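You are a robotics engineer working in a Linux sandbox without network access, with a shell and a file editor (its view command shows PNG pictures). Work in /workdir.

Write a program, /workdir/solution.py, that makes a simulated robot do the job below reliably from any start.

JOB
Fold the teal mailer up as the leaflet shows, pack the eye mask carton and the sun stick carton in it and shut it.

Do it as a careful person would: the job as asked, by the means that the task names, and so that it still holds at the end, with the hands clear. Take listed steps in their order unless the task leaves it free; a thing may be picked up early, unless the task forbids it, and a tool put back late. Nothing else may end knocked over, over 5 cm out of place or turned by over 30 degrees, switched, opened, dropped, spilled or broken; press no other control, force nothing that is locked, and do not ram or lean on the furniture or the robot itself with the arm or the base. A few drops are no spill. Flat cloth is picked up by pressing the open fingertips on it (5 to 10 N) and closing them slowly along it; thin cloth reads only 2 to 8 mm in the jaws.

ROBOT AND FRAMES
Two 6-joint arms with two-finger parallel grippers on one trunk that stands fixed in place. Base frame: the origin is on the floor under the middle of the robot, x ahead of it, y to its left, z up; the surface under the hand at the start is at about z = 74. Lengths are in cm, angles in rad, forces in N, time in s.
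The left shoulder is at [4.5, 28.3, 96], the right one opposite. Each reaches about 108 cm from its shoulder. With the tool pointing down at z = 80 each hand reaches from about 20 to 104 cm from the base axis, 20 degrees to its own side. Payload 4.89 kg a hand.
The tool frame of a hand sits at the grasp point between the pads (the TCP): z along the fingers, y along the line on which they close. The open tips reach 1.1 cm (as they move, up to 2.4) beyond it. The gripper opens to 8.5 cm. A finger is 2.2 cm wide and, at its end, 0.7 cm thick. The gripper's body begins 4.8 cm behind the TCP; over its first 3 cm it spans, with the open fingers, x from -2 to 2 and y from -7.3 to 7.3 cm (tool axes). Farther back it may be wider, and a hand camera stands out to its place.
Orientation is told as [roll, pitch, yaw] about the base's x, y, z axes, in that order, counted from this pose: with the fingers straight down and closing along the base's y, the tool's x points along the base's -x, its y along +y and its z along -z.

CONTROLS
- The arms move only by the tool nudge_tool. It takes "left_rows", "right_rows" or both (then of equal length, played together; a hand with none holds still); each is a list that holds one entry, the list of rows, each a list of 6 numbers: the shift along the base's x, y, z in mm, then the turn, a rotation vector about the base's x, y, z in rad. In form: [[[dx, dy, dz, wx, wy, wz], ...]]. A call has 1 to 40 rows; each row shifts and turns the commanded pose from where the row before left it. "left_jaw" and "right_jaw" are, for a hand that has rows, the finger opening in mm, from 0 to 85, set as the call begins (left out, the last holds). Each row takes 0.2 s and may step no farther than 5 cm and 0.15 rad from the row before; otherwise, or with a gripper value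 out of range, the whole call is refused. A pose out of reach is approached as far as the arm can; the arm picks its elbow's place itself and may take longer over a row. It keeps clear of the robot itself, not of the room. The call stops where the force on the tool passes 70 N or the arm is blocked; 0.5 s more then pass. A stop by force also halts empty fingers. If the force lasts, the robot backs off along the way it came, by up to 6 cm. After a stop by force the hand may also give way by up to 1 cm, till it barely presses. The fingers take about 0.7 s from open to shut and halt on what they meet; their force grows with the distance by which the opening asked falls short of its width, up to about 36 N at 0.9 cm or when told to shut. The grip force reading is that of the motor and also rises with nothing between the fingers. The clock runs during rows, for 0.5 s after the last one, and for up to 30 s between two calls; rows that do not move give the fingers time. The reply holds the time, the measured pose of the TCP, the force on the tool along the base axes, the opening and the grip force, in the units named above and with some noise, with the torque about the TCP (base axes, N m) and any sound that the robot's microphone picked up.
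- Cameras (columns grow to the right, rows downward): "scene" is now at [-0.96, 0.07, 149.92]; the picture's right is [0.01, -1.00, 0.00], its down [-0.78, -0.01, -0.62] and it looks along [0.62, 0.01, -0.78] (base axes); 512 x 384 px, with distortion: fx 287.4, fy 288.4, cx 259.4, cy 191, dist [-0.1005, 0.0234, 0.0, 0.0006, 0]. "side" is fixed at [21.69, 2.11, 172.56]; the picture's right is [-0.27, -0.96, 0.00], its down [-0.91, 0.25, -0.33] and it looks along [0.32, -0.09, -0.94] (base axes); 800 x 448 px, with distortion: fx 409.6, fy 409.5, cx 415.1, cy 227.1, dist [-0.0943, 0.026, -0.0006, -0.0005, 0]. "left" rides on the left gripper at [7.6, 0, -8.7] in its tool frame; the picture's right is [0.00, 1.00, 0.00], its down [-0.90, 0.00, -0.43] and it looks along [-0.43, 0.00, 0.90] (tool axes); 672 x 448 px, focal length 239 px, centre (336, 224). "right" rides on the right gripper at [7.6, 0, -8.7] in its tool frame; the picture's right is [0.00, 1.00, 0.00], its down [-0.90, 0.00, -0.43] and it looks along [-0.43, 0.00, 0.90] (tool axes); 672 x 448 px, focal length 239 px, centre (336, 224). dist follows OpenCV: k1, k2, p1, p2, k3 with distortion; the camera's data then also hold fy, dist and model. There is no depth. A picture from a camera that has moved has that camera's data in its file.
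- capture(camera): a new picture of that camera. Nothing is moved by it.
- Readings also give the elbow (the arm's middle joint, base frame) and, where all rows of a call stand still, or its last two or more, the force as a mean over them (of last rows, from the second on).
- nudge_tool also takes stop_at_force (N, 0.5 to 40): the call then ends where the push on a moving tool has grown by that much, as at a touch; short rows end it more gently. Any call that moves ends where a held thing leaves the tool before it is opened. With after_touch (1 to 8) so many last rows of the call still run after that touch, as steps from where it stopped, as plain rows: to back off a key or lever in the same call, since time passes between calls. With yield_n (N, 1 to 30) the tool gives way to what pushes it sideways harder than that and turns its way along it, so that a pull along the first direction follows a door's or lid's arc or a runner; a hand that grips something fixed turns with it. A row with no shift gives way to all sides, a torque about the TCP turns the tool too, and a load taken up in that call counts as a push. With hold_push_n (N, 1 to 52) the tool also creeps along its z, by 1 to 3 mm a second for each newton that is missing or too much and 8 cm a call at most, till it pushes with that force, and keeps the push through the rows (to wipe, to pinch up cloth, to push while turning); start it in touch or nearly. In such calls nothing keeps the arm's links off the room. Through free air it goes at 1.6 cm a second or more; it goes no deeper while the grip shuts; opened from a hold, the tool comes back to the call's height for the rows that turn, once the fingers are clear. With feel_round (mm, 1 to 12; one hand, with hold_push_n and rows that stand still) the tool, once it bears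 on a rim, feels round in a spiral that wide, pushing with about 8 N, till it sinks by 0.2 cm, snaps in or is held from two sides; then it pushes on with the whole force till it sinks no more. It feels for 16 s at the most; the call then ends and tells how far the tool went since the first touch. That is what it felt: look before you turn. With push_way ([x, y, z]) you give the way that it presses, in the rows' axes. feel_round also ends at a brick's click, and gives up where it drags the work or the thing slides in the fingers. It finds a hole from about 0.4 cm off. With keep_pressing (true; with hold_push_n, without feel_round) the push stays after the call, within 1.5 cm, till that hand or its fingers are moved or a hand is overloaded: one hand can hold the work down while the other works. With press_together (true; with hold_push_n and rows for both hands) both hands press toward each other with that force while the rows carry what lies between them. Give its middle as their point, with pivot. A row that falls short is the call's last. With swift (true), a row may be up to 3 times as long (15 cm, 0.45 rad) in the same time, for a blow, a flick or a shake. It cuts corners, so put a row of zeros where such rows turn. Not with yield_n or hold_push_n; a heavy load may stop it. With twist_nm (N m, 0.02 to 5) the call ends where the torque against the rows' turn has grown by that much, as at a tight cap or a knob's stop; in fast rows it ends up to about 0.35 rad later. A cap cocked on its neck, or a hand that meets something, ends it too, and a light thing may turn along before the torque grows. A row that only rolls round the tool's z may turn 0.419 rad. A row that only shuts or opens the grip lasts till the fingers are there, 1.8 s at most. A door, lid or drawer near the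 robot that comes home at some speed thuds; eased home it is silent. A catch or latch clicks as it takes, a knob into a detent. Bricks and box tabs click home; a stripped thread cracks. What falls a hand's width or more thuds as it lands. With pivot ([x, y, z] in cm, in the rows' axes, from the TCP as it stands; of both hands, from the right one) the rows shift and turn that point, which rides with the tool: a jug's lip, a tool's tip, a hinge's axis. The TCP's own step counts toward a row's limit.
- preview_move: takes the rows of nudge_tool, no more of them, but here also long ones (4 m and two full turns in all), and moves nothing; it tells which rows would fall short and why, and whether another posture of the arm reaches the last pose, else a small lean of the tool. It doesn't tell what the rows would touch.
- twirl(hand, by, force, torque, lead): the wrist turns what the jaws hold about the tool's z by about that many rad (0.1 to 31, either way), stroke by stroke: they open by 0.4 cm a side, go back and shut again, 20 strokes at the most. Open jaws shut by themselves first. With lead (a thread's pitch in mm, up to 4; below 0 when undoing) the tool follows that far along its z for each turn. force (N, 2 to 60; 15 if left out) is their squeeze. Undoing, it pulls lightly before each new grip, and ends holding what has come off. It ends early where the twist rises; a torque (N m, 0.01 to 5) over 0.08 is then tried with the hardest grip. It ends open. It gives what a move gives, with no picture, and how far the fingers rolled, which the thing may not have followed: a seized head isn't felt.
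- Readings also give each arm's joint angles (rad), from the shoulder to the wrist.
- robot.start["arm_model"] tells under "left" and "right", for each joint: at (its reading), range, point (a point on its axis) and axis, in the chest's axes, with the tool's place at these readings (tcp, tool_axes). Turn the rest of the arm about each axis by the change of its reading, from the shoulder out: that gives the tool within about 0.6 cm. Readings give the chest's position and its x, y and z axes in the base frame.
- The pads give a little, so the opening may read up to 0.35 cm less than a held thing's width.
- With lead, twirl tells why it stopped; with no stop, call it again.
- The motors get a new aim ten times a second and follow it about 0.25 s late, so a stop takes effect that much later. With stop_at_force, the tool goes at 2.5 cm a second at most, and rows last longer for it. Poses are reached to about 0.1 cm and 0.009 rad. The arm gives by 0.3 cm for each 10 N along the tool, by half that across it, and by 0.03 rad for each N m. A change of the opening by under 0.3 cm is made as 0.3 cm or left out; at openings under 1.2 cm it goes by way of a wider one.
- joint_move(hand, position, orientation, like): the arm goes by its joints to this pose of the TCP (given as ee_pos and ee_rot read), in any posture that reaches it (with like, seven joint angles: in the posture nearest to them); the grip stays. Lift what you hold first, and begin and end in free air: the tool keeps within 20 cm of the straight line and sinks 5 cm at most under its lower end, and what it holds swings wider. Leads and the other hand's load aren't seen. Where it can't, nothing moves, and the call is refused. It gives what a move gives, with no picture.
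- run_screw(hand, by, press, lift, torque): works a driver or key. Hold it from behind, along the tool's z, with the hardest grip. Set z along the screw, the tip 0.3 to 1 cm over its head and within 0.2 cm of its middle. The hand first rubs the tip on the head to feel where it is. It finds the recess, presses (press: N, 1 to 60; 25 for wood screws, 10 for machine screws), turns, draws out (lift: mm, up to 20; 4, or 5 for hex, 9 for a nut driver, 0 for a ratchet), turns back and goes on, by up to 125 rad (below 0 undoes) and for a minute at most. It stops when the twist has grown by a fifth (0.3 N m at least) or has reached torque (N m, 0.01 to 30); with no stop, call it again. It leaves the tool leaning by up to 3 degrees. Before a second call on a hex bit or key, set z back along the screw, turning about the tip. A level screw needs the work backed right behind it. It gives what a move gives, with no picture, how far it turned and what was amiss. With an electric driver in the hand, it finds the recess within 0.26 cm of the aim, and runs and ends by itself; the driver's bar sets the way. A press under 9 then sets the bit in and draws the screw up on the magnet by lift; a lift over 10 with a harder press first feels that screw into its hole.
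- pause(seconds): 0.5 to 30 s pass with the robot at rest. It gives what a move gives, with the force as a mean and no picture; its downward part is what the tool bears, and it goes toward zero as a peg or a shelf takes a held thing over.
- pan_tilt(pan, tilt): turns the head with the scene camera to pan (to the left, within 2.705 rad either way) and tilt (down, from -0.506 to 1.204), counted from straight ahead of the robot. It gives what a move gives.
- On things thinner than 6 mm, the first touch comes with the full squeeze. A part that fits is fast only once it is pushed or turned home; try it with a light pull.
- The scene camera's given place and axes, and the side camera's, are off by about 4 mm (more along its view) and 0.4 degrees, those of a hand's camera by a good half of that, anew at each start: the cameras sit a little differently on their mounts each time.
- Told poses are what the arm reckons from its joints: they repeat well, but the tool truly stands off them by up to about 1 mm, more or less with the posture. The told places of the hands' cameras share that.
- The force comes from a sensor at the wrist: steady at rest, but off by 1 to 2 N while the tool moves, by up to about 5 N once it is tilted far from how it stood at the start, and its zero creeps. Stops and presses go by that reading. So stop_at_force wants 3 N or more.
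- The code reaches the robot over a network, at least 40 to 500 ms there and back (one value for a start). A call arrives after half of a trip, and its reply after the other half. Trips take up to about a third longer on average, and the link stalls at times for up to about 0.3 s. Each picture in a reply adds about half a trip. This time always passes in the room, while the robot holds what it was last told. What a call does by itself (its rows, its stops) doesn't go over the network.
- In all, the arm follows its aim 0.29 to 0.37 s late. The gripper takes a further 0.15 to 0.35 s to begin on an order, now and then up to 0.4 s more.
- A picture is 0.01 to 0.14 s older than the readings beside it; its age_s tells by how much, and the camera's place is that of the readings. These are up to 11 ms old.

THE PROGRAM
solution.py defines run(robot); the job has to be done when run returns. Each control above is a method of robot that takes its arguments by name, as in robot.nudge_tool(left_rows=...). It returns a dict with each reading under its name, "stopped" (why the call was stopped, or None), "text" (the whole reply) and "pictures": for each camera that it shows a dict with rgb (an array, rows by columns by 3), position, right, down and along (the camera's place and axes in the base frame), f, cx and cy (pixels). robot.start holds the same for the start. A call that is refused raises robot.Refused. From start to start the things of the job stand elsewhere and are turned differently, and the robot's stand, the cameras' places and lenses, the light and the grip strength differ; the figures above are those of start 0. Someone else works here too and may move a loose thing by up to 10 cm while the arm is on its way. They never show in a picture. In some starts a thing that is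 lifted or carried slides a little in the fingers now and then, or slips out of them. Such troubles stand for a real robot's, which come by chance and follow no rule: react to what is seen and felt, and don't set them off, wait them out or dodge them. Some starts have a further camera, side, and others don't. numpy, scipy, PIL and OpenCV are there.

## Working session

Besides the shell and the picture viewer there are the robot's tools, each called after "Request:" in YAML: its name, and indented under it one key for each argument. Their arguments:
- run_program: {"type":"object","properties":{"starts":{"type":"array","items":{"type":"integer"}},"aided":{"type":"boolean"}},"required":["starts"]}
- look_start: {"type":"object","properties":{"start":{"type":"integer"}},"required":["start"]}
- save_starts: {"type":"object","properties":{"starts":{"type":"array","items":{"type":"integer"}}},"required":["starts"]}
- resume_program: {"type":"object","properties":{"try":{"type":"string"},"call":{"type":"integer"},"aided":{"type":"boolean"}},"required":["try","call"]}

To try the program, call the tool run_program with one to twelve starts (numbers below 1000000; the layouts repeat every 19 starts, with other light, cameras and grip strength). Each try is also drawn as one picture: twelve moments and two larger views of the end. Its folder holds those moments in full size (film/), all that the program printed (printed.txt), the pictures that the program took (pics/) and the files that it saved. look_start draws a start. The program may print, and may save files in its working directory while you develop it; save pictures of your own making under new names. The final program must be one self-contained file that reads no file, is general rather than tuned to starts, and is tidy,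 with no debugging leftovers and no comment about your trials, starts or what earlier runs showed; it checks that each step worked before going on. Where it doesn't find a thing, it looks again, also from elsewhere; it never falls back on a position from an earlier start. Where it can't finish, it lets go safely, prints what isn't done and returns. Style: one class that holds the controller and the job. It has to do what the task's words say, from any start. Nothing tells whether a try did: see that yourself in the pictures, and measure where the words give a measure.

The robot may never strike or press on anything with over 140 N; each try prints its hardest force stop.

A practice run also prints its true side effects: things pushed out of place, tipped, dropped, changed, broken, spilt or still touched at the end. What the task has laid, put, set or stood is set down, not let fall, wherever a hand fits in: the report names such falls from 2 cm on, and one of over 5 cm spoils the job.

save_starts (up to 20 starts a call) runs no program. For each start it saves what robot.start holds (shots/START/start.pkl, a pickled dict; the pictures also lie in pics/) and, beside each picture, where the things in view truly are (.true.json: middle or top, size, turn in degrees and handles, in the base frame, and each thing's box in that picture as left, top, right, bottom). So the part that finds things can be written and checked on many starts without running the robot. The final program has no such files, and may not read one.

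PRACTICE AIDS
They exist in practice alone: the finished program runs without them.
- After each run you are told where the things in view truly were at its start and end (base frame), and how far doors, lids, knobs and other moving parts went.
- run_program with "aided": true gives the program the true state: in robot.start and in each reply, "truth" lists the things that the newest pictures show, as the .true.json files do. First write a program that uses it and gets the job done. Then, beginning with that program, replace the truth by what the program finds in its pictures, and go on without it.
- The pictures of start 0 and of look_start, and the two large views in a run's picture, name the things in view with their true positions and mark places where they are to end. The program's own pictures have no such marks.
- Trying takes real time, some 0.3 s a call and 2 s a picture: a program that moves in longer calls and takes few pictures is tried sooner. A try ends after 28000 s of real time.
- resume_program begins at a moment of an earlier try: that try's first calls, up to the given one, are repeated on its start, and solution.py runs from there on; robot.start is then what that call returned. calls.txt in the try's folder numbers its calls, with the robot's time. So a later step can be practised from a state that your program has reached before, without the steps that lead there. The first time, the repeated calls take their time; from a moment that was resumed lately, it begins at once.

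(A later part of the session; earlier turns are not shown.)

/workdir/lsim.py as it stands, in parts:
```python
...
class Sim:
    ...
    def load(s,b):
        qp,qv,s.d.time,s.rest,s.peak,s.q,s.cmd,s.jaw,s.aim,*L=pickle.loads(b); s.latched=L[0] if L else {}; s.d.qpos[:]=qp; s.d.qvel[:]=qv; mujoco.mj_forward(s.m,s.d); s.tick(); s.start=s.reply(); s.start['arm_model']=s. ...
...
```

```bash
cd /workdir; for s in 31 32 35 ; do echo "=== $s"; cut -c1-220 runs/034_start$s/log.txt; done
```

```text
=== 31
[3 t2] edge True 52.67 0.15
[3 t2] locate 1 mis 0.00 (71.7 -4.5 74.00 -190.9) err -0.08 0.01 0.1 
[6 t9] locate 1 mis 0.00 (71.9 -4.4 74.00 -190.8) err 0.08 0.10 0.2 
[11 t18] stroke True [  71.72   -4.49   74.   -190.87] -> [  70.14   -3.82   74.   -175.76]
[14 t20] locate 1 mis 0.00 (70.1 -3.8 73.97 -176.3) err -0.19 0.04 -0.3 
[17 t27] locate 1 mis 0.01 (70.2 -3.8 73.97 -176.4) err -0.15 -0.00 -0.4 
[22 t41] stroke True [  70.11   -3.76   73.97 -176.34] -> [ 61.17   0.    73.97 -90.15]
[25 t44] locate 1 mis 0.00 (61.4 0.0 73.97 -90.9) err 0.01 0.05 0.1 
[28 t46] locate 1 mis 0.00 (61.4 0.1 73.97 -91.4) err -0.01 0.14 -0.4 
[33 t56] stroke True [ 61.41   0.05  73.97 -90.95] -> [ 54.17   0.05  73.97 -90.15]
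[36 t59] calibrate True [-0.08  0.05  0.  ] [ 0.28 -0.03  0.  ] pose [ 54.19   0.05  73.98 -90.47] [-0.01  0.05 -0.02 -0.47]
[36 t59] edge True 52.78 -0.05
[36 t59] == 0 put the blank at the table's edge Fmax 5 4
   call 42 STOP stopped in row 1 (left hand): the held thing left the tool; the commanded pose is now the measured one
[46 t83] locate 1 mis 0.01 (54.1 0.1 73.98 -90.1) err 0.01 0.08 -0.1 B=26/26
[46 t83] == 1 raise the back wall Fmax 25 4
   call 59 STOP stopped in row 3 (left hand): the held thing left the tool; the commanded pose is now the measured one
[63 t139] locate 1 mis 0.00 (54.5 0.1 73.98 -89.2) err 0.01 0.03 -0.2 B=82/80 F=83/80
[63 t139] == 2 crease the front and back walls Fmax 28 9
[78 t177] locate 1 mis 0.01 (54.6 0.2 73.98 -89.3) err 0.06 0.08 -0.3 B=74/73 F=75/73 LFe=107/86 LBe=96/84
[78 t177] == 3 fold the left ears in Fmax 3 24
[93 t217] locate 1 mis 0.00 (54.6 0.2 73.98 -89.3) err -0.03 0.07 -0.3 B=75/74 F=76/73 LFe=109/86 LBe=96/84 RFe=82/85 RBe=99/84
[93 t217] == 4 fold the right ears in Fmax 28 2
   call 107 heard: click
   call 132 heard: click
[140 t314] locate 1 mis 0.00 (62.1 0.1 73.98 -89.2) err 0.20 0.08 -0.2 B=91/89 F=91/89
[140 t314] == 5 roll the side walls in Fmax 19 15
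[173 t411] locate 1 mis 0.01 (62.1 0.0 73.98 -89.2) err 0.19 0.00 -0.2 lid=-30/-28 tuck=53/48 Lw=100/97 Rw=103/99
[173 t411] == 6 fold the wings and the tuck flap Fmax 6 5
[178 t420] picked eye mask carton -1 [ 63.13  33.91 138.58] w 5.15
[185 t436] locate 1 mis 0.02 (62.5 -0.1 73.98 -88.6) err 0.25 0.03 -0.6 lid=-30/-27
[185 t436] packed eye mask carton True [61.8  0.3 75.2]
[185 t436] == 7 pack the eye mask carton Fmax 1 1
[190 t448] picked sun stick carton 1 [ 81.11 -37.24 132.71] w 2.96
[197 t464] locate 1 mis 0.03 (62.4 -0.1 73.98 -88.6) err 0.22 0.03 -0.6 lid=-30/-27
[197 t464] packed sun stick carton True [62.3 -0.1 77. ]
[197 t464] == 8 pack the sun stick carton Fmax 1 1
[216 t510] locate 1 mis 0.00 (63.8 -0.3 73.98 -88.5) err 0.14 -0.00 -0.5 lid=54/53 tuck=401/44
[235 t558] locate 0 mis 0.39 (63.8 -0.3 73.98 -88.5) err -1.46 0.50 0.5 lid=54/53 tuck=401/44
[235 t558] locate 1 mis 0.00 (65.4 -0.7 73.98 -88.9) err 0.07 0.10 0.1 lid=54/53 tuck=401/44
[235 t558] == 9 shut the lid Fmax 14 15
Stopped: the fold does not look as it should. Not done: shut the lid
=== 32
[3 t3] edge True 37.97 -0.58
[3 t3] locate 1 mis 0.04 (51.5 -19.4 74.00 -91.4) err 0.33 -0.04 0.6 
[28 t36] picked eye mask carton -1 [ 49.2   17.07 164.6 ] w 5.11
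[66 t77] == 0 put the blank at the table's edge Fmax 3 3
Stopped: the eye mask carton could not be gripped. Not done: put the blank at the table's edge; raise the back wall; crease the front and back walls; fold the left ears in; fold the right ears in; roll the side walls in;
=== 35
[3 t4] edge True 52.81 -0.10
[3 t4] locate 1 mis 0.03 (72.4 -28.5 74.00 -26.6) err -0.26 -0.66 -0.6 
[8 t18] picked eye mask carton -1 [71.39 14.4  72.78] w 5.14
[13 t27] aside eye mask carton [ 70.41  29.11 179.81]
[16 t31] locate 1 mis 0.06 (73.0 -27.9 74.00 -25.6) err 0.25 -0.13 0.4 
[21 t45] stroke True [ 72.44 -28.46  74.   -26.62] -> [ 61.31  -0.5   74.   -89.9 ]
[24 t48] locate 1 mis 0.00 (62.8 -6.3 74.05 -86.3) err -0.13 -0.32 -0.3 
[27 t52] locate 1 mis 0.00 (62.9 -6.2 74.05 -85.9) err -0.02 -0.20 0.1 
[33 t66] stroke True [ 62.77  -6.32  74.05 -86.26] -> [ 61.31  -0.58  74.05 -89.9 ]
[36 t68] locate 1 mis 0.00 (61.1 -1.3 74.03 -90.4) err -0.11 -0.36 -0.4 
[39 t71] locate 1 mis 0.00 (61.2 -1.1 74.03 -90.0) err -0.02 -0.23 -0.0 
[44 t80] stroke True [ 61.09  -1.26  74.03 -90.4 ] -> [ 54.31  -1.26  74.03 -89.9 ]
[47 t82] calibrate True [0.31 0.16 0.  ] [-0.04  0.08  0.  ] pose [ 54.21  -1.26  74.03 -89.84] [ 0.01 -0.26  0.03  0.16]
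[47 t82] edge True 52.92 0.13
[47 t82] == 0 put the blank at the table's edge Fmax 4 8
   call 52 STOP stopped in row 5 (left hand): the held thing left the tool; the commanded pose is now the measured one
[57 t106] locate 1 mis 0.00 (52.9 -1.0 74.03 -86.8) err 0.02 -0.19 0.2 B=12/2
   call 63 STOP stopped in row 1 (left hand): the held thing left the tool; the commanded pose is now the measured one
[67 t129] locate 1 mis 0.01 (52.8 -1.0 74.03 -86.9) err -0.05 -0.14 0.1 B=27/14
[67 t129] == 1 raise the back wall Fmax 25 3
   call 80 STOP stopped in row 3 (left hand): the held thing left the tool; the commanded pose is now the measured one
[84 t180] locate 1 mis 0.12 (53.0 -1.1 74.03 -86.7) err 0.11 -0.27 0.3 B=98/82 F=82/79
[84 t180] == 2 crease the front and back walls Fmax 30 9
[99 t217] locate 0 mis 0.27 (53.0 -1.1 74.03 -86.7) err -2.49 10.03 -17.7 B=98/75 F=82/21
[99 t217] locate 1 mis 0.24 (55.5 -11.2 74.03 -68.5) err -0.04 -0.06 0.5 B=110/75 F=25/21 LFe=-1/0 LBe=-22/-1
[114 t256] locate 1 mis 0.48 (57.3 -13.0 74.03 -22.9) err 0.03 -0.16 0.1 B=110/62 F=22/21 LFe=-1/1 LBe=85/16
[114 t256] == 3 fold the left ears in Fmax 45 44
Stopped: the fold does not look as it should. Not done: fold the left ears in; fold the right ears in; roll the side walls in; fold the wings and the tuck flap; pack the eye mask carton; pack the sun stick carton; shut t
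```

```bash
cd /workdir; ls runs/034_start35 runs/034_start35/film runs/034_start35/pics | head -100; sed -n 45,70p runs/034_start35/calls.txt | cut -c1-200; cat runs/034_start35/printed.txt | head
```

```text
runs/034_start35:
calls.txt
film
film.png
log.txt
look01.pkl
look02.pkl
look03.pkl
look04.pkl
look05.pkl
look06.pkl
look07.pkl
look08.pkl
look09.pkl
look10.pkl
look11.pkl
look12.pkl
pics
printed.txt
solution.py
state0.pkl
state1.pkl
state2.pkl

runs/034_start35/film:
00_0s.png
01_31s.png
02_44s.png
03_65s.png
04_87s.png
05_101s.png
06_124s.png
07_145s.png
08_175s.png
09_208s.png
10_234s.png
11_264s.png

runs/034_start35/pics:
000_left.json
000_left.png
000_right.json
000_right.png
000_scene.json
000_scene.png
000_side.json
000_side.png
002_left.json
002_left.png
003_right.json
003_right.png
006_left.json
006_left.png
015_left.json
015_left.png
018_left.json
018_left.png
019_right.json
019_right.png
028_left.json
028_left.png
029_right.json
029_right.png
032_left.json
032_left.png
033_right.json
033_right.png
043_left.json
043_left.png
044_right.json
044_right.png
047_left.json
047_left.png
048_right.json
048_right.png
056_left.json
056_left.png
057_right.json
057_right.png
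069_left.json
069_left.png
070_right.json
070_right.png
082_left.json
082_left.png
083_right.json
083_right.png
104_left.json
104_left.png
105_right.json
105_right.png
122_left.json
122_left.png
123_right.json
123_right.png
140_left.json
140_left.png
141_right.json
141_right.png
45 81.9 s nudge_tool
46 82.0 s capture
47 82.1 s capture
48 87.2 s nudge_tool
49 90.9 s nudge_tool
50 92.4 s nudge_tool
51 95.4 s nudge_tool
52 97.4 s nudge_tool
53 101.1 s nudge_tool
54 102.0 s nudge_tool
55 106.0 s nudge_tool
56 106.1 s capture
57 106.3 s capture
58 111.4 s nudge_tool
59 114.2 s nudge_tool
60 115.7 s nudge_tool
61 118.0 s nudge_tool
62 122.5 s nudge_tool
63 123.5 s nudge_tool
64 124.4 s nudge_tool
65 128.6 s nudge_tool
66 128.6 s capture
67 128.8 s capture
68 133.3 s nudge_tool
69 134.6 s nudge_tool
70 138.6 s nudge_tool
Stopped: the fold does not look as it should. Not done: fold the left ears in; fold the right ears in; roll the side walls in; fold the wings and the tuck flap; pack the eye mask carton; pack the sun 
```

```bash
cd /workdir; cat c7.py; cat c9.py; cat lrun.py; cat lall.sh; cat mont.py; wc -l lsim.py
```

```text
from c3 import *
import sys,glob
def show(fn,sc=1):
    d=pickle.load(open(fn,'rb')); b=MailerPacker(R(pickle.load(open('/workdir/shots/3/start.pkl','rb')),dict(d['pics']))); b.camera_error=d['err']; V=b.views()
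    return np.hstack([overlay(b,v,dict(d['pics'])[h]['rgb'],d['pose'],d['folds'],sc) for v,h in zip(V,('left','right'))])
if __name__=='__main__': cv2.imwrite('/workdir/v/m.png',np.vstack([show(f) for f in sys.argv[1:]]))
import sys,os,pickle; sys.path.insert(0,'/workdir')
import lsim,dev,numpy as np
s=int(sys.argv[1]); first=int(sys.argv[2]); r=lsim.Sim(s); os.chdir(f'/workdir/l/{s}'); st='state%d.pkl'%(first-1); r.load(pickle.load(open(st,'rb'))[1]); dev.Dev.quiet=True
nudge=r.nudge_tool
def f(**k):
    x=nudge(**k); A=r.angles(); print('   ',' '.join('%s=%.0f'%(n,A[n]) for n in sys.argv[3].split(',')),r.d.body('base').xpos[:2].round(3)*100,' '.join('%s:%.1f'%(k.replace('left_','l.').replace('right_','r.'),v) for k,v in r.touch.items())); r.touch={}
    if len(sys.argv)>4: r.render(*eval(sys.argv[4]),W=300,H=240)
    return x
r.nudge_tool=f; dev.run(r,st,first,first+1)
if len(sys.argv)>4: r.save(cols=5)
import sys,os,time,pickle; sys.path.insert(0,'/workdir')
import lsim,dev
s=int(sys.argv[1]); first=int(sys.argv[2]) if len(sys.argv)>2 else 0; last=int(sys.argv[3]) if len(sys.argv)>3 else 99
os.makedirs(f'/workdir/l/{s}',exist_ok=True); os.chdir(f'/workdir/l/{s}'); t=time.time(); r=lsim.Sim(s); st=None
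if first: st='state%d.pkl'%(first-1); r.load(pickle.load(open(st,'rb'))[1])
dev.run(r,st,first,last); print('real %.0f s'%(time.time()-t)); r.render(); r.render(-60,50); r.save(f'/workdir/v/l{s}.png',2)
# usage: lall.sh first last starts...
cd /workdir; f=$1; l=$2; shift; shift
echo $@ | tr ' ' '\n' | OMP_NUM_THREADS=1 xargs -P2 -I{} sh -c "python lrun.py {} $f $l > v/l{}.txt 2>&1"
import sys,glob,math
from PIL import Image, ImageDraw
out=sys.argv[1]; cols=int(sys.argv[2]); scale=float(sys.argv[3]); fs=sys.argv[4:]
ims=[Image.open(f).convert('RGB') for f in fs]
w=int(max(m.width for m in ims)*scale); h=int(max(m.height for m in ims)*scale)
W=Image.new('RGB',(w*cols,h*math.ceil(len(ims)/cols)))
for i,(m,f) in enumerate(zip(ims,fs)):
    m=m.resize((int(m.width*scale),int(m.height*scale)),Image.LANCZOS); ImageDraw.Draw(m).text((3,3),f.split('/')[-1],fill=(255,255,0)); W.paste(m,((i%cols)*w,(i//cols)*h))
W.save(out)
199 lsim.py
```

```bash
cd /workdir; python mont.py v/m.png 3 0.8 runs/034_start35/film/0[4-9]*.png; python -c "
from PIL import Image; print(Image.open('/workdir/v/m.png').size)"
```

```text
(1536, 640)
```

View /workdir/v/m.png

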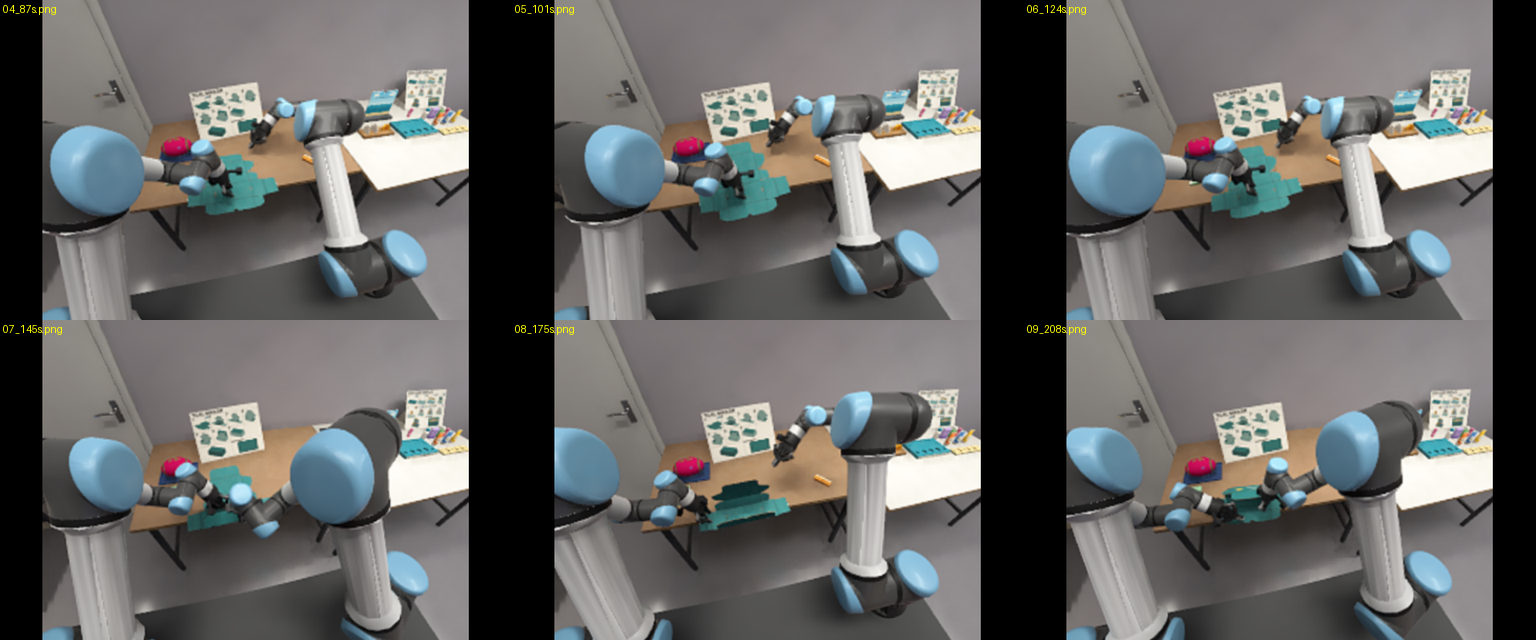

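```bash
cd /workdir; python - <<'E'
import pickle,glob,numpy as np
np.set_printoptions(precision=2,suppress=True)
for f in sorted(glob.glob('runs/034_start35/look*.pkl'))[5:]:
    d=pickle.load(open(f,'rb')); p,A=d['truth']; print(f[-10:],d['call'],p,{k:round(v) for k,v in A.items() if abs(v)>1.5})
    print('    ',{k:np.round(v['centre'],1).tolist() for k,v in d['T'].items() if 'carton' in k})
E
sed -n 1,200p lsim.py
```

```text
look06.pkl 39 [ 61.2  -0.9  74.  -90. ] {}
     {'eye mask carton': [70.2, 29.5, 74.9], 'sun stick carton': [64.9, -45.6, 74.9]}
look07.pkl 57 [ 52.9  -0.8  74.  -87. ] {'back': 2, 'lid': 18}
     {'eye mask carton': [70.2, 29.5, 74.9], 'sun stick carton': [64.9, -45.6, 74.9]}
look08.pkl 67 [ 52.9  -0.9  74.  -87. ] {'back': 14, 'lid': 22}
     {'eye mask carton': [70.2, 29.5, 74.9], 'sun stick carton': [64.9, -45.6, 74.9]}
look09.pkl 84 [ 52.9  -0.8  74.  -87. ] {'front': 79, 'back': 82, 'lid': 24}
     {'eye mask carton': [70.2, 29.5, 74.9], 'sun stick carton': [64.9, -45.6, 74.9]}
look10.pkl 99 [ 55.5 -11.1  74.  -69. ] {'front': 21, 'back': 75, 'lid': 48, 'tuck': 8, 'left wing': 11}
     {'eye mask carton': [70.2, 29.5, 74.9], 'sun stick carton': [64.9, -45.6, 74.9]}
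look11.pkl 99 [ 55.5 -11.1  74.  -69. ] {'front': 21, 'back': 75, 'lid': 48, 'tuck': 8, 'left wing': 11}
     {'eye mask carton': [70.2, 29.5, 74.9], 'sun stick carton': [64.9, -45.6, 74.9]}
look12.pkl 114 [ 57.3 -12.8  74.  -23. ] {'front': 21, 'back': 62, 'lid': 62, 'tuck': 11, 'left back ear': 16, 'left wing': 9}
     {'eye mask carton': [70.2, 29.5, 74.9], 'sun stick carton': [64.9, -45.6, 74.9]}
"""Rough local model of the mailer and two floating grippers, with a mock of the robot's calls."""
import mujoco, pickle, math, time, json, glob
import numpy as np, cv2
from scipy.spatial.transform import Rotation as Rot
from kin import Arm
R0=np.diag([-1.,1,-1])
class Refused(Exception): pass
def f(v): return ' '.join('%.5f'%(x/100) for x in np.ravel(v))
class Sim:
    Refused=Refused
    def __init__(s,start=14,pose=None,mu=.36,creep=1.,cartons=None,wedge=True):
        st=pickle.load(open(f'/workdir/shots/{start}/start.pkl','rb')); T={}
        for fn in glob.glob(f'/workdir/shots/{start}/pics/*.true.json'):
            for t in json.load(open(fn))['things']: T[t['name']]=t
        s.edge={0:38,1:48,2:43,3:38,4:48,5:53,6:48,7:48,8:43,9:58,10:43,11:38,12:53,13:38,14:43,15:53,16:53,17:53,18:48}[start]
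        s.ball=np.array([s.edge+34.5,{0:37,1:42,2:37,3:32,4:42,5:42,6:37,7:37,8:37,9:37,10:42,11:27,12:37,13:27,14:42,15:27,16:27,17:32,18:37}[start],79.6])
        pose=pose or (*T['teal mailer']['centre'][:2],T['teal mailer']['yaw'])
        s.meshes=[]; s.crease={}; s.creep=creep
        CARD=f'priority="2" friction="{mu} .001 .0001" contype="1" conaffinity="7" rgba=".31 .6 .585 1" density="170"'
        def mesh(pts,attr,name=''):
            n='m%d'%len(s.meshes); s.meshes.append(f'<mesh name="{n}" vertex="{f(pts)}"/>')
            return f'<geom type="mesh" mesh="{n}" {attr} '+(f'name="{name}"' if name else '')+'/>'
        def slab(poly,attr=CARD): return mesh([(x,y,z) for x,y in poly for z in (-.15,.15)],attr)
        def rect(x0,x1,y0,y1,attr=CARD): return f'<geom type="box" pos="{f([(x0+x1)/2,(y0+y1)/2,0])}" size="{f([abs(x1-x0)/2,abs(y1-y0)/2,.15])}" {attr}/>'
        def panel(name,piv,ax,w,geo,kids=''):
            s.crease[name]=w
            return f'<body name="{name}"><joint name="{name}" pos="{f([*piv,0])}" axis="{ax[0]} {ax[1]} 0" range="-100 {139 if name in ("F","B") else 175}" armature="2e-5" damping="{w*2e-4}" frictionloss="{w*7e-4}" solreflimit=".004 1" solimplimit=".95 .99 .001" solimpfriction=".999 .999 .001" solreffriction=".004 1"/>{geo}{kids}</body>'
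        def ear(n,sx,sy): return panel(n,(8.98*sx,0),(0,-sx),5.3,slab([(x*sx,y*sy) for x,y in [(9,5.3),(13.2,5.3),(13.5,5.6),(13.5,9),(11,10.55),(9,10.65)]]))
        def wing(n,sx): return panel(n,(8.2*sx,0),(0,-sx),8.5,slab([(x*sx,y) for x,y in [(8.22,11.15),(10,11.65),(12,13.5),(13.2,15.2),(13.2,17.5),(11.5,18.8),(8.22,19.7)]]))
        def side(n,sx):
            inner=panel(n+'i',(15.9*sx,0),(0,-sx),9.3,slab([(15.9*sx,4.6),(15.9*sx,-4.6),(21.62*sx,4.35),(21.62*sx,-4.35)])+rect(21.6*sx,21.87*sx,-.8,.8,CARD))
            return panel(n+'o',(9.32*sx,0),(0,-sx),10,rect(9.32*sx,15.23*sx,-5.05,5.05),panel(n+'t',(15.23*sx,0),(0,-sx),9.3,rect(15.23*sx,15.9*sx,-4.65,4.65),inner))
        base=rect(-8.42,8.42,-4.9,4.9)+''.join(rect(8.42*k,9.3*k,1.1*j,4.9*j) for k in(1,-1) for j in(1,-1))+''.join(rect(8.95*k,9.3*k,-1.1,1.1) for k in (1,-1))
        front=panel('F',(0,-4.9),(-1,0),18,rect(-9,-1.1,-4.9,-10.82)+rect(1.1,9,-4.9,-10.82)+rect(-1.1,1.1,-4.9,-9.8),ear('RFe',1,-1)+ear('LFe',-1,-1))
        tuck=panel('tuck',(0,20.27),(1,0),15.6,slab([(x*k,y) for k in(1,-1) for x,y in [(7.8,20.27),(7.8,23.5),(7.2,24.9),(5.8,25.52)]]))
        lid=panel('lid',(0,10.82),(1,0),16.4,rect(-8.2,8.2,10.82,20.27),tuck+wing('Rw',1)+wing('Lw',-1))
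        back=panel('B',(0,4.9),(1,0),18,rect(-9,9,4.9,10.82),lid+ear('RBe',1,1)+ear('LBe',-1,1))
        box=f'<body name="base" pos="{f([pose[0],pose[1],74.15])}" euler="0 0 {pose[2]}"><freejoint/>{base}{front}{back}{side("R",1)}{side("L",-1)}</body>'
        hands=''; eq=''; act=''
        for h,ct,ca in (('left',2,5),('right',4,3)):
            G=f'friction=".9 .005 .0001" contype="{ct}" conaffinity="{ca}" rgba=".15 .15 .16 1" density="300"'
            def bx(c,sz,n,e='0 0 0'): return f'<geom name="{h}_{n}" type="box" pos="{f(c)}" size="{f(sz)}" euler="{e}" {G}/>'
            g=bx((0,0,-6.5),(2,2.2,1.7),'palm')+mesh([(x*i,y*j,z) for x,y,z in[(2,3,-6),(2,4.2,-8.4),(3.7,2,-8.6),(2,3.7,-11),(3.7,2,-11)] for i in(1,-1) for j in(1,-1)],G,h+'_body')
            g+=f'<geom name="{h}_neck" type="cylinder" pos="{f([0,0,-15])}" size=".039 .05" {G}/>'+bx((8.1,0,-9.7),(1.4,1.6,1.6),'cam','0 -25.5 0')+bx((5,0,-11.3),(2,1,.4),'arm','0 -25.5 0')+bx((-4.2,0,-9.6),(1.2,1.6,2.1),'box')
            for k,n in ((1,'a'),(-1,'b')):
                def uv(u,v): return (k*(4.25+u-5.02),1.1-v+3.36)
                pts=lambda L,w:[(x,*uv(u,v)) for u,v in L for x in(w,-w)]
                backp=pts([(.65,.5),(1.3,.8),(1.3,3.9),(.65,3.9)],1.0); knuck=pts([(.1,3.9),(1.5,3.9),(3,4.6),(3.1,5.4),(.3,5.1)],1.35)
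                fol=mesh(backp+knuck,G,f'{h}_{n}knuck') if wedge else mesh(backp,G,f'{h}_{n}back')+mesh(knuck,G,f'{h}_{n}knuck')
                y,z=uv(.34,1.875); fol+=bx((0,y,z),(1.1,.34,1.875),n+'pad').replace('.15 .15 .16','.2 .2 .2')
                y,z=uv(2.57,5.1)
                fol+=f'<body pos="{f([0,y,z])}"><joint name="{h}{n}3" axis="{k} 0 0" armature=".001"/>{bx((0,-k*.3,-2.5),(.9,.6,2.9),n+"coupler",f"{-k*7.4} 0 0")}</body>'
                g+=f'<body pos="{f([0,k*1.32,-7.76])}" gravcomp="1"><joint name="{h}{n}1" axis="{k} 0 0" armature=".004" damping=".6"/>{bx((0,k*1.85,2.2),(1.9,.6,2.9),n+"link",f"{-k*40} 0 0")}<body pos="{f([0,k*3.7,4.4])}"><joint name="{h}{n}2" axis="{k} 0 0" armature=".001"/>{fol}</body></body>'
                eq+=f'<joint joint1="{h}{n}2" joint2="{h}{n}1" polycoef="0 -1 0 0 0"/><joint joint1="{h}{n}3" joint2="{h}{n}1" polycoef="0 1.0 0 0 0"/>'
            eq+=f'<joint joint1="{h}b1" joint2="{h}a1"/>'
            act+=f'<position name="{h}" joint="{h}a1" kp="50" forcerange="-3.8 3.8"/>'
            hands+=f'<body name="{h}" gravcomp="1"><freejoint name="{h}"/><inertial pos="0 0 0" mass="3" diaginertia=".03 .03 .03"/><body gravcomp="1">{g}</body></body>'
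        cs=''
        for i,(n,sz,col) in enumerate((('eye mask carton',(5.75,2.6,.9),'.65 .8 .64'),('sun stick carton',(4.75,1.5,.9),'.81 .6 .33'))):
            p=cartons[i] if cartons else (*T[n]['centre'][:2],T[n]['yaw'])
            cs+=f'<body name="{n}" pos="{f([p[0],p[1],74.9])}" euler="0 0 {p[2]}"><freejoint/><geom type="box" size="{f(sz)}" mass=".04" priority="1" friction=".6" condim="4" contype="1" conaffinity="7" rgba="{col} 1"/></body>'
        xml=f'''<mujoco><option timestep=".001" integrator="implicitfast" cone="elliptic" impratio="10"/>
<default><geom solref=".004 1" solimp=".98 .998 .0005"/><equality solref=".003 1" solimp=".99 .999 .001"/></default><asset>{"".join(s.meshes)}</asset><worldbody>
<geom name="table" type="box" pos="{f([s.edge+35,s.ball[1]-38.6,73])}" size=".35 .6 .01" conaffinity="7" rgba=".75 .6 .45 1"/>
<geom name="ball" type="ellipsoid" pos="{f(s.ball)}" size=".052 .088 .052" conaffinity="7" rgba=".9 .1 .4 1"/>
<geom name="stand" type="box" pos="{f([s.ball[0],s.ball[1],74.4])}" size=".08 .115 .005" conaffinity="7" rgba=".1 .1 .4 1"/>
<geom name="leaflet" type="box" pos="{f([s.edge+55,0,87.3])}" euler="0 30 0" size=".003 .22 .155" conaffinity="7" rgba="1 1 1 1"/>
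{box}{hands}{cs}</worldbody><equality>{eq}</equality><actuator>{act}</actuator></mujoco>'''
        s.m=m=mujoco.MjModel.from_xml_string(xml); s.d=d=mujoco.MjData(m)
        s.names=list(s.crease); s.jid=np.array([m.joint(n).id for n in s.names]); s.qa=m.jnt_qposadr[s.jid]; s.w=np.array([s.crease[n] for n in s.names])
        s.rest=np.zeros(len(s.w)); s.peak=np.zeros(len(s.w))
        s.arm={h:Arm(st['arm_model'][h]) for h in('left','right')}; s.q={h:s.arm[h].q0.copy() for h in s.arm}
        s.cmd={}; s.jaw={}; s.force={}; s.aim={}
        for h in s.arm:
            s.cmd[h]=(np.array(st[h+'_ee_pos']),R0.copy()); s.jaw[h]=85; s.aim[h]=0.; a=m.joint(h).qposadr[0]
            d.qpos[a:a+3]=s.cmd[h][0]/100; d.qpos[a+3:a+7]=(0,0,1,0); s.force[h]=np.zeros(3); k=m.joint(h).dofadr[0]
            m.dof_damping[k:k+3]=120; m.dof_damping[k+3:k+6]=2.5
        s.camerr={h:np.random.default_rng(start*2+(h=='left')).normal(size=3)*.2 for h in s.arm}; s.latched={}; s.heard=''; s.st=st; s.touch={}; s.warn={}; s.film=[]; mujoco.mj_forward(m,d); s.start=s.reply(); s.start['arm_model']=st['arm_model']; s.start['pictures']={}
    def state(s): return pickle.dumps((s.d.qpos.copy(),s.d.qvel.copy(),s.d.time,s.rest,s.peak,s.q,s.cmd,s.jaw,s.aim,s.latched))
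    def load(s,b):
        qp,qv,s.d.time,s.rest,s.peak,s.q,s.cmd,s.jaw,s.aim,*L=pickle.loads(b); s.latched=L[0] if L else {}; s.d.qpos[:]=qp; s.d.qvel[:]=qv; mujoco.mj_forward(s.m,s.d); s.tick(); s.start=s.reply(); s.start['arm_model']=s.st['arm_model']; s.start['pictures']={}
    def pose(s,h): b=s.d.body(h); return b.xpos*100,b.xmat.reshape(3,3).copy()
    def tick(s):
        m,d=s.m,s.d; th=np.degrees(d.qpos[s.qa]); s.peak=np.maximum(s.peak,abs(th))
        el=np.maximum(13,s.peak-.52*(s.peak-9)-np.clip(s.peak-100,0,40)*.08)
        s.rest=np.clip(s.rest,th-el,th+el)
        s.rest+=np.sign(th)*np.maximum(0,.60*abs(th)-np.sign(th)*s.rest)*(abs(th)>25)*.01/4*s.creep
        Mx=s.w*np.interp(s.peak,[0,13,90,140],[.011,.011,.008,.008])
        m.jnt_stiffness[s.jid]=Mx/np.radians(el); m.qpos_spring[s.qa]=np.radians(s.rest)
        for h in s.arm:
            t=math.atan2(3.7,4.4)-math.asin((s.jaw[h]/20-.55-(.3 if s.jaw[h]==0 else 0))/5.75); s.aim[h]+=np.clip(t-s.aim[h],-.012,.012); d.actuator(h).ctrl=s.aim[h]
        for i in range(5):
            for h in s.arm:
                p,R=s.pose(h); F=(s.cmd[h][0]-p)*np.array([18,18,26]); W=cv2.Rodrigues(s.cmd[h][1]@R.T)[0][:,0]*33
                d.body(h).xfrc_applied=np.r_[F,W]; s.force[h]=-F
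            mujoco.mj_step(m,d,2)
        for side in 'RL':
            A=[th[s.names.index(side+c)] for c in 'oti']
            if not s.latched.get(side) and abs(A[0]-90)<4 and abs(A[1]-90)<9 and abs(A[1]+A[2]-180)<2:
                s.latched[side]=A; s.heard='heard: click'
        for side,A in s.latched.items():
            for c,a in zip('oti',A): m.jnt_range[m.joint(side+c).id]=np.radians([a-.3,a+.3])
        if round(d.time*100)%5==0:
            F=np.zeros(6)
            for i in range(d.ncon):
                c=d.contact[i]; n=[m.geom(g).name or m.body(m.geom_bodyid[g]).name for g in (c.geom1,c.geom2)]
                if any(k.startswith(('left_','right_')) for k in n) or 'stand' in n or 'leaflet' in n:
                    mujoco.mj_contactForce(m,d,i,F); k='~'.join(sorted(n))
                    if F[0]>.02: s.touch[k]=max(s.touch.get(k,0),F[0])
    def links(s,h):
        p,R,P,A=s.arm[h].fk(s.q[h]); z=R[:,2]; a=A[1]*np.sign(A[1]@(P[1]-P[0]))
        el=P[2]+a*((P[1]-P[2])@a)
        return [(P[1],el,6),(el,P[2],6.3),(P[2],P[3],4.5),(P[3]-a*4,P[4],4.2),(P[4]-(p-z*24.2-P[4])*.5,p-z*24.2,4.2),(p-z*28,p-z*10,4.2)]
    def check(s):
        L={h:s.links(h) for h in s.arm}; t=np.linspace(0,1,9)[:,None]
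        S={h:(np.vstack([a+(b-a)*t for a,b,r in L[h]]),np.repeat([r for a,b,r in L[h]],9)) for h in L}
        def put(k,v,lim):
            if v<lim: s.warn[k]=min(s.warn.get(k,99),v)
        put('arms',(np.linalg.norm(S['left'][0][:,None]-S['right'][0],axis=2)-S['left'][1][:,None]-S['right'][1]).min(),3)
        for h,(P,r) in S.items():
            q=P-s.ball; q[:,1]=np.maximum(0,abs(q[:,1])-3.6); put(h+' ball',(np.linalg.norm(q,axis=1)-r-5.2).min(),3)
            put(h+' table',(P[:,2]-74-r).min(),1.5)
            put(h+' bar',(np.hypot(np.maximum(0,P[18:,0]-18),np.maximum(0,P[18:,2]-81))-r[18:]).min(),3)
            put(h+' leaflet',((s.edge+47+(np.minimum(P[:,2],101)-74)*.58-P[:,0])*.87+np.maximum(0,P[:,2]-101)-r).min(),3)
            a=s.arm[h]; put(h+' joint%d'%np.argmin(np.minimum(s.q[h]-a.rng[:,0],a.rng[:,1]-s.q[h])),np.minimum(s.q[h]-a.rng[:,0],a.rng[:,1]-s.q[h]).min(),.12)
            put(h+' wrist',abs(math.sin(s.q[h][4])),.25)
    def nudge_tool(s,left_rows=None,right_rows=None,left_jaw=None,right_jaw=None,stop_at_force=None,**kw):
        rows={h:np.array(r[0],float) for h,r in(('left',left_rows),('right',right_rows)) if r}
        for h,j in(('left',left_jaw),('right',right_jaw)):
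            if j is not None:
                if h not in rows or not 0<=j<=85: raise Refused('jaw')
                s.jaw[h]=j
        n={len(r) for r in rows.values()}; assert len(n)==1 and max(n)<=40
        for r in rows.values(): assert np.linalg.norm(r[:,:3],axis=1).max()<=50.01 and np.linalg.norm(r[:,3:],axis=1).max()<=.1501
        stop=None; f0=dict(s.force)
        for i in range(n.pop()):
            k=20 if not stop_at_force else max(20,int(max(np.linalg.norm(r[i,:3]) for r in rows.values())*4))
            for j in range(k):
                for h,r in rows.items(): s.cmd[h]=(s.cmd[h][0]+r[i,:3]/10/k,cv2.Rodrigues(r[i,3:]/k)[0]@s.cmd[h][1])
                s.tick()
                for h,r in rows.items():
                    F=s.force[h]+r[i,:3]/10/k*120
                    if np.linalg.norm(F)>70 or stop_at_force and np.linalg.norm(F-f0[h])>stop_at_force: stop='force'
                if stop: break
            for h in rows:
                s.q[h],ok=s.arm[h].ik(*s.cmd[h],s.q[h])
                if not ok: s.warn[h+' reach']=0
            s.check()
            if stop:
                for h in s.arm: s.cmd[h]=s.pose(h)
                break
        for j in range(50): s.tick()
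        return s.reply(stop)
    def pause(s,seconds):
        for j in range(int(seconds*100)): s.tick()
        return s.reply()
    def pan_tilt(s,**k): return s.reply()
    def capture(s,camera):
        p,R=s.pose(camera); eye=p+R@(7.6,0,-8.7); A=np.array([[0,1,0],[-.902,0,-.431],[-.431,0,.902]])@R.T; W,H=672,448
        u,v=np.meshgrid((np.arange(W)-336)/239,(np.arange(H)-224)/239); D=np.c_[u.ravel(),v.ravel(),np.ones(W*H)]@A; D/=np.linalg.norm(D,axis=1)[:,None]
        gid=np.zeros(W*H,np.int32); dist=np.zeros(W*H); N=np.zeros(W*H*3); g=s.m.geom(camera+'_cam').id,s.m.geom(camera+'_arm').id
        for i in g: s.m.geom_group[i]=3
        mujoco.mj_multiRay(s.m,s.d,eye/100,D.ravel(),np.array([1,1,1,0,0,0],np.uint8),1,-1,gid,dist,N,W*H,3.)
        for i in g: s.m.geom_group[i]=0
        sh=.6+.4*np.abs(N.reshape(-1,3)@(.2,.3,.93)); im=(np.where(gid[:,None]>=0,s.m.geom_rgba[gid,:3]*sh[:,None],.45).reshape(H,W,3)*255).astype(np.uint8)
        return dict(truth=s.truth(),pictures={camera:dict(rgb=im,position=eye+R@s.camerr[camera],right=A[0],down=A[1],along=A[2],f=239,cx=336,cy=224)},text='',stopped=None)
    def angles(s): return dict(zip(s.names,np.degrees(s.d.qpos[s.qa])))
    def truth(s):
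        from lib1 import SHORT
        out=[]; A=s.angles()
        for n,b in(('teal mailer','base'),('eye mask carton',)*2,('sun stick carton',)*2):
            R=s.d.body(b).xmat.reshape(3,3); out.append(dict(name=n,centre=list((s.d.body(b).xpos*100).round(2)),yaw=round(math.degrees(math.atan2(R[1,0],R[0,0])),1),tilt=round(math.degrees(math.acos(min(1,R[2,2]))))))
        return out+[dict(name=k,now=A[v]) for k,v in SHORT.items()]
    def reply(s,stop=None):
        r=dict(clock=s.d.time,stopped=stop,text=s.heard,truth=s.truth(),pictures={}); s.heard=''
        for h in s.arm:
            p,R=s.pose(h); r[h+'_ee_pos']=list(p); r[h+'_ee_rot']=list(Rot.from_matrix(R@R0.T).as_euler('xyz')); r[h+'_force']=list(s.force[h])
            r[h+'_width']=round(max(0,2*(5.75*math.sin(math.atan2(3.7,4.4)-s.d.joint(h+'a1').qpos[0])+.55)),2); r[h+'_grip_force']=abs(s.d.actuator(h).force[0])*9.5
            q=s.q[h]; r[h+'_joint angles']=[q[0],q[1],0,*q[2:]]
        return r
    def report(s,tag=''):
        b=s.truth()[0]
        odd={k:v for k,v in s.touch.items() if any(w in k for w in('table','ball','stand','leaflet','cam','box','body','palm','neck','carton')) and not('pad~table' in k) and not ('carton' in k and 'pad' in k) or k.count('left_')+k.count('right_')==2}
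        print('##',tag,' '.join('%s=%.0f'%kv for kv in s.angles().items() if abs(kv[1])>1.5 and kv[0] in('F','B','lid','tuck')),'|',' '.join('%s:%.1f'%(k.replace('left_','l.').replace('right_','r.'),v) for k,v in odd.items()),'|',' '.join('!%s %.2f'%kv for kv in s.warn.items()))
        s.touch={}; s.warn={}
    def render(s,az=-120,el=25,at=(0,0,6),span=34,W=400,H=300,tag=''):
        b=s.d.body('base'); yaw=math.atan2(b.xmat[3],b.xmat[0]); A=Rot.from_euler('z',yaw).as_matrix()
        c=np.array([b.xpos[0],b.xpos[1],.74])+A@np.array(at)/100; a,e=math.radians(az),math.radians(el)
        v=A@np.array([math.cos(a)*math.cos(e),math.sin(a)*math.cos(e),math.sin(e)]); rt=np.cross([0,0,1],v); rt/=np.linalg.norm(rt); up=np.cross(v,rt)
        xs=(np.arange(W)-W/2)*span/100/W; ys=(H/2-np.arange(H))*span/100/W
        D=(xs[None,:,None]*rt+ys[:,None,None]*up-v*.42).reshape(-1,3); D/=np.linalg.norm(D,axis=1)[:,None]
        gid=np.zeros(W*H,np.int32); dist=np.zeros(W*H); N=np.zeros(W*H*3)
        mujoco.mj_multiRay(s.m,s.d,c+v*.42,D.ravel(),None,1,-1,gid,dist,N,W*H,3.)
        N=N.reshape(-1,3); L=v*.6+np.array([0,0,.6])+rt*.4; sh=.45+.55*np.abs(N@L)/np.linalg.norm(L)
        im=np.where(gid[:,None]>=0,s.m.geom_rgba[gid,:3]*sh[:,None],.85).reshape(H,W,3); g=np.where(gid>=0,s.m.geom_bodyid[gid],-1).reshape(H,W)
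        im[1:][g[1:]!=g[:-1]]*=.45; im[:,1:][g[:,1:]!=g[:,:-1]]*=.45
        im=(im*255).astype(np.uint8)[:,:,::-1].copy(); cv2.putText(im,str(tag),(4,14),0,.45,(0,0,200),1); s.film.append(im); return im
    def save(s,fn='/workdir/v/l.png',cols=4):
        F=s.film+[np.zeros_like(s.film[0])]*(-len(s.film)%cols); cv2.imwrite(fn,np.vstack([np.hstack(F[i:i+cols]) for i in range(0,len(F),cols)])); s.film=[]
```

```bash
cd /workdir; ls runs/034_start22/pics | grep png | tail -22 | tr '\n' ' '; echo; ls runs/034_start32/pics | grep png | tr '\n' ' '; echo; sed -n 160,195p runs/034_start22/calls.txt | tr '\n' ';'; echo; cat runs/034_start32/calls.txt | tr '\n' ';'; cat c3.py
```

```text
157_left.png 158_right.png 195_left.png 196_right.png 198_left.png 200_left.png 201_right.png 204_left.png 206_left.png 207_right.png 209_left.png 211_left.png 212_right.png 214_left.png 216_left.png 217_right.png 219_left.png 222_left.png 223_right.png 225_left.png 227_left.png 228_right.png 
000_left.png 000_right.png 000_scene.png 000_side.png 002_left.png 003_right.png 006_left.png 008_left.png 009_right.png 012_left.png 014_left.png 015_right.png 018_left.png 020_left.png 021_right.png 024_left.png 026_left.png 027_right.png 030_left.png 039_left.png 042_left.png 043_right.png 045_left.png 048_left.png 049_right.png 051_left.png 054_left.png 055_right.png 057_left.png 060_left.png 061_right.png 063_left.png 066_left.png 067_right.png 069_left.png 072_left.png 073_right.png 075_left.png 078_left.png 079_right.png 
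160 365.6 s nudge_tool;161 365.7 s capture;162 365.8 s capture;163 368.7 s nudge_tool;164 368.8 s capture;165 371.4 s nudge_tool;166 371.5 s capture;167 371.6 s capture;168 374.6 s nudge_tool;169 374.7 s capture;170 377.3 s nudge_tool;171 377.4 s capture;172 377.5 s capture;173 380.5 s nudge_tool;174 380.6 s capture;175 383.1 s nudge_tool;176 383.2 s capture;177 383.4 s capture;178 386.4 s nudge_tool;179 386.5 s capture;180 389.0 s nudge_tool;181 389.1 s capture;182 389.3 s capture;183 392.3 s nudge_tool;184 392.4 s capture;185 394.9 s nudge_tool;186 395.0 s capture;187 395.2 s capture;188 398.2 s nudge_tool;189 398.3 s capture;190 400.8 s nudge_tool;191 400.9 s capture;192 401.1 s capture;193 403.1 s nudge_tool;194 405.4 s nudge_tool;195 407.3 s nudge_tool;
1 3.3 s nudge_tool;2 3.3 s capture;3 3.4 s capture;4 9.1 s nudge_tool;5 9.1 s capture;6 11.8 s nudge_tool;7 11.8 s capture;8 11.9 s capture;9 14.8 s nudge_tool;10 14.9 s capture;11 17.4 s nudge_tool;12 17.4 s capture;13 17.5 s capture;14 20.6 s nudge_tool;15 20.6 s capture;16 23.1 s nudge_tool;17 23.2 s capture;18 23.3 s capture;19 26.2 s nudge_tool;20 26.2 s capture;21 28.8 s nudge_tool;22 28.8 s capture;23 28.9 s capture;24 31.8 s nudge_tool;25 31.9 s capture;26 33.1 s nudge_tool;27 34.0 s nudge_tool;28 36.0 s nudge_tool;29 37.9 s nudge_tool;30 39.4 s nudge_tool;31 41.2 s nudge_tool;32 42.3 s nudge_tool;33 42.3 s capture;34 44.6 s nudge_tool;35 44.7 s capture;36 44.8 s capture;37 47.5 s nudge_tool;38 47.5 s capture;39 50.2 s nudge_tool;40 50.3 s capture;41 50.4 s capture;42 53.1 s nudge_tool;43 53.1 s capture;44 55.6 s nudge_tool;45 55.7 s capture;46 55.8 s capture;47 58.5 s nudge_tool;48 58.5 s capture;49 61.0 s nudge_tool;50 61.1 s capture;51 61.2 s capture;52 63.9 s nudge_tool;53 63.9 s capture;54 66.4 s nudge_tool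;55 66.5 s capture;56 66.6 s capture;57 69.3 s nudge_tool;58 69.3 s capture;59 71.9 s nudge_tool;60 71.9 s capture;61 72.0 s capture;62 74.7 s nudge_tool;63 74.8 s capture;64 77.4 s nudge_tool;65 77.5 s capture;66 77.6 s capture;67 79.5 s nudge_tool;68 81.7 s nudge_tool;69 83.6 s nudge_tool;70 85.8 s nudge_tool;from c2 import *
def overlay(b,v,rgb,pose,folds,sc=2):
    im=cv2.resize(rgb[:,:,::-1],None,fx=sc,fy=sc,interpolation=cv2.INTER_CUBIC); m=cv2.resize(v['teal'].astype(np.uint8),None,fx=sc,fy=sc,interpolation=0)
    im[(cv2.dilate(m,np.ones((2,2)))-cv2.erode(m,np.ones((2,2))))>0]=(0,255,255)
    for p in panels(folds): cv2.polylines(im,[np.rint(((b.project(v,placed(p,pose))+.5)*sc-.5)*8).astype(np.int32)],True,(0,0,255),1,cv2.LINE_AA,3)
    return im
if __name__=='__main__':
  ims=[]
  for s,h in((4,1),(8,0)):
    st=pickle.load(open(f'shots/{s}/start.pkl','rb')); b=MailerPacker(R(st,st['pictures'])); V=b.views(); b.map_table(V); b.pose[:2]=(70,0)
    p,_,m=b.fit_mailer(V,b.search_mailer(V,{},45,180),{}); p,_,m=b.fit_mailer([V[h]],p,{}); print(m)
    c=b.project(V[h],placed([[0,6,0]],p))[0]; im=overlay(b,V[h],st['pictures'][('left','right')[h]]['rgb'],p,{},2.5); x=int(np.clip(c[0]*2.5-400,0,880)); ims.append(im[:760,x:x+800])
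  cv2.imwrite('v/m.png',np.hstack(ims))
```

```bash
cd /workdir; python mont.py v/m.png 2 1 runs/034_start22/pics/{198,204}_left.png runs/034_start32/pics/{006,030}_left.png
```

```text
(no output)
```

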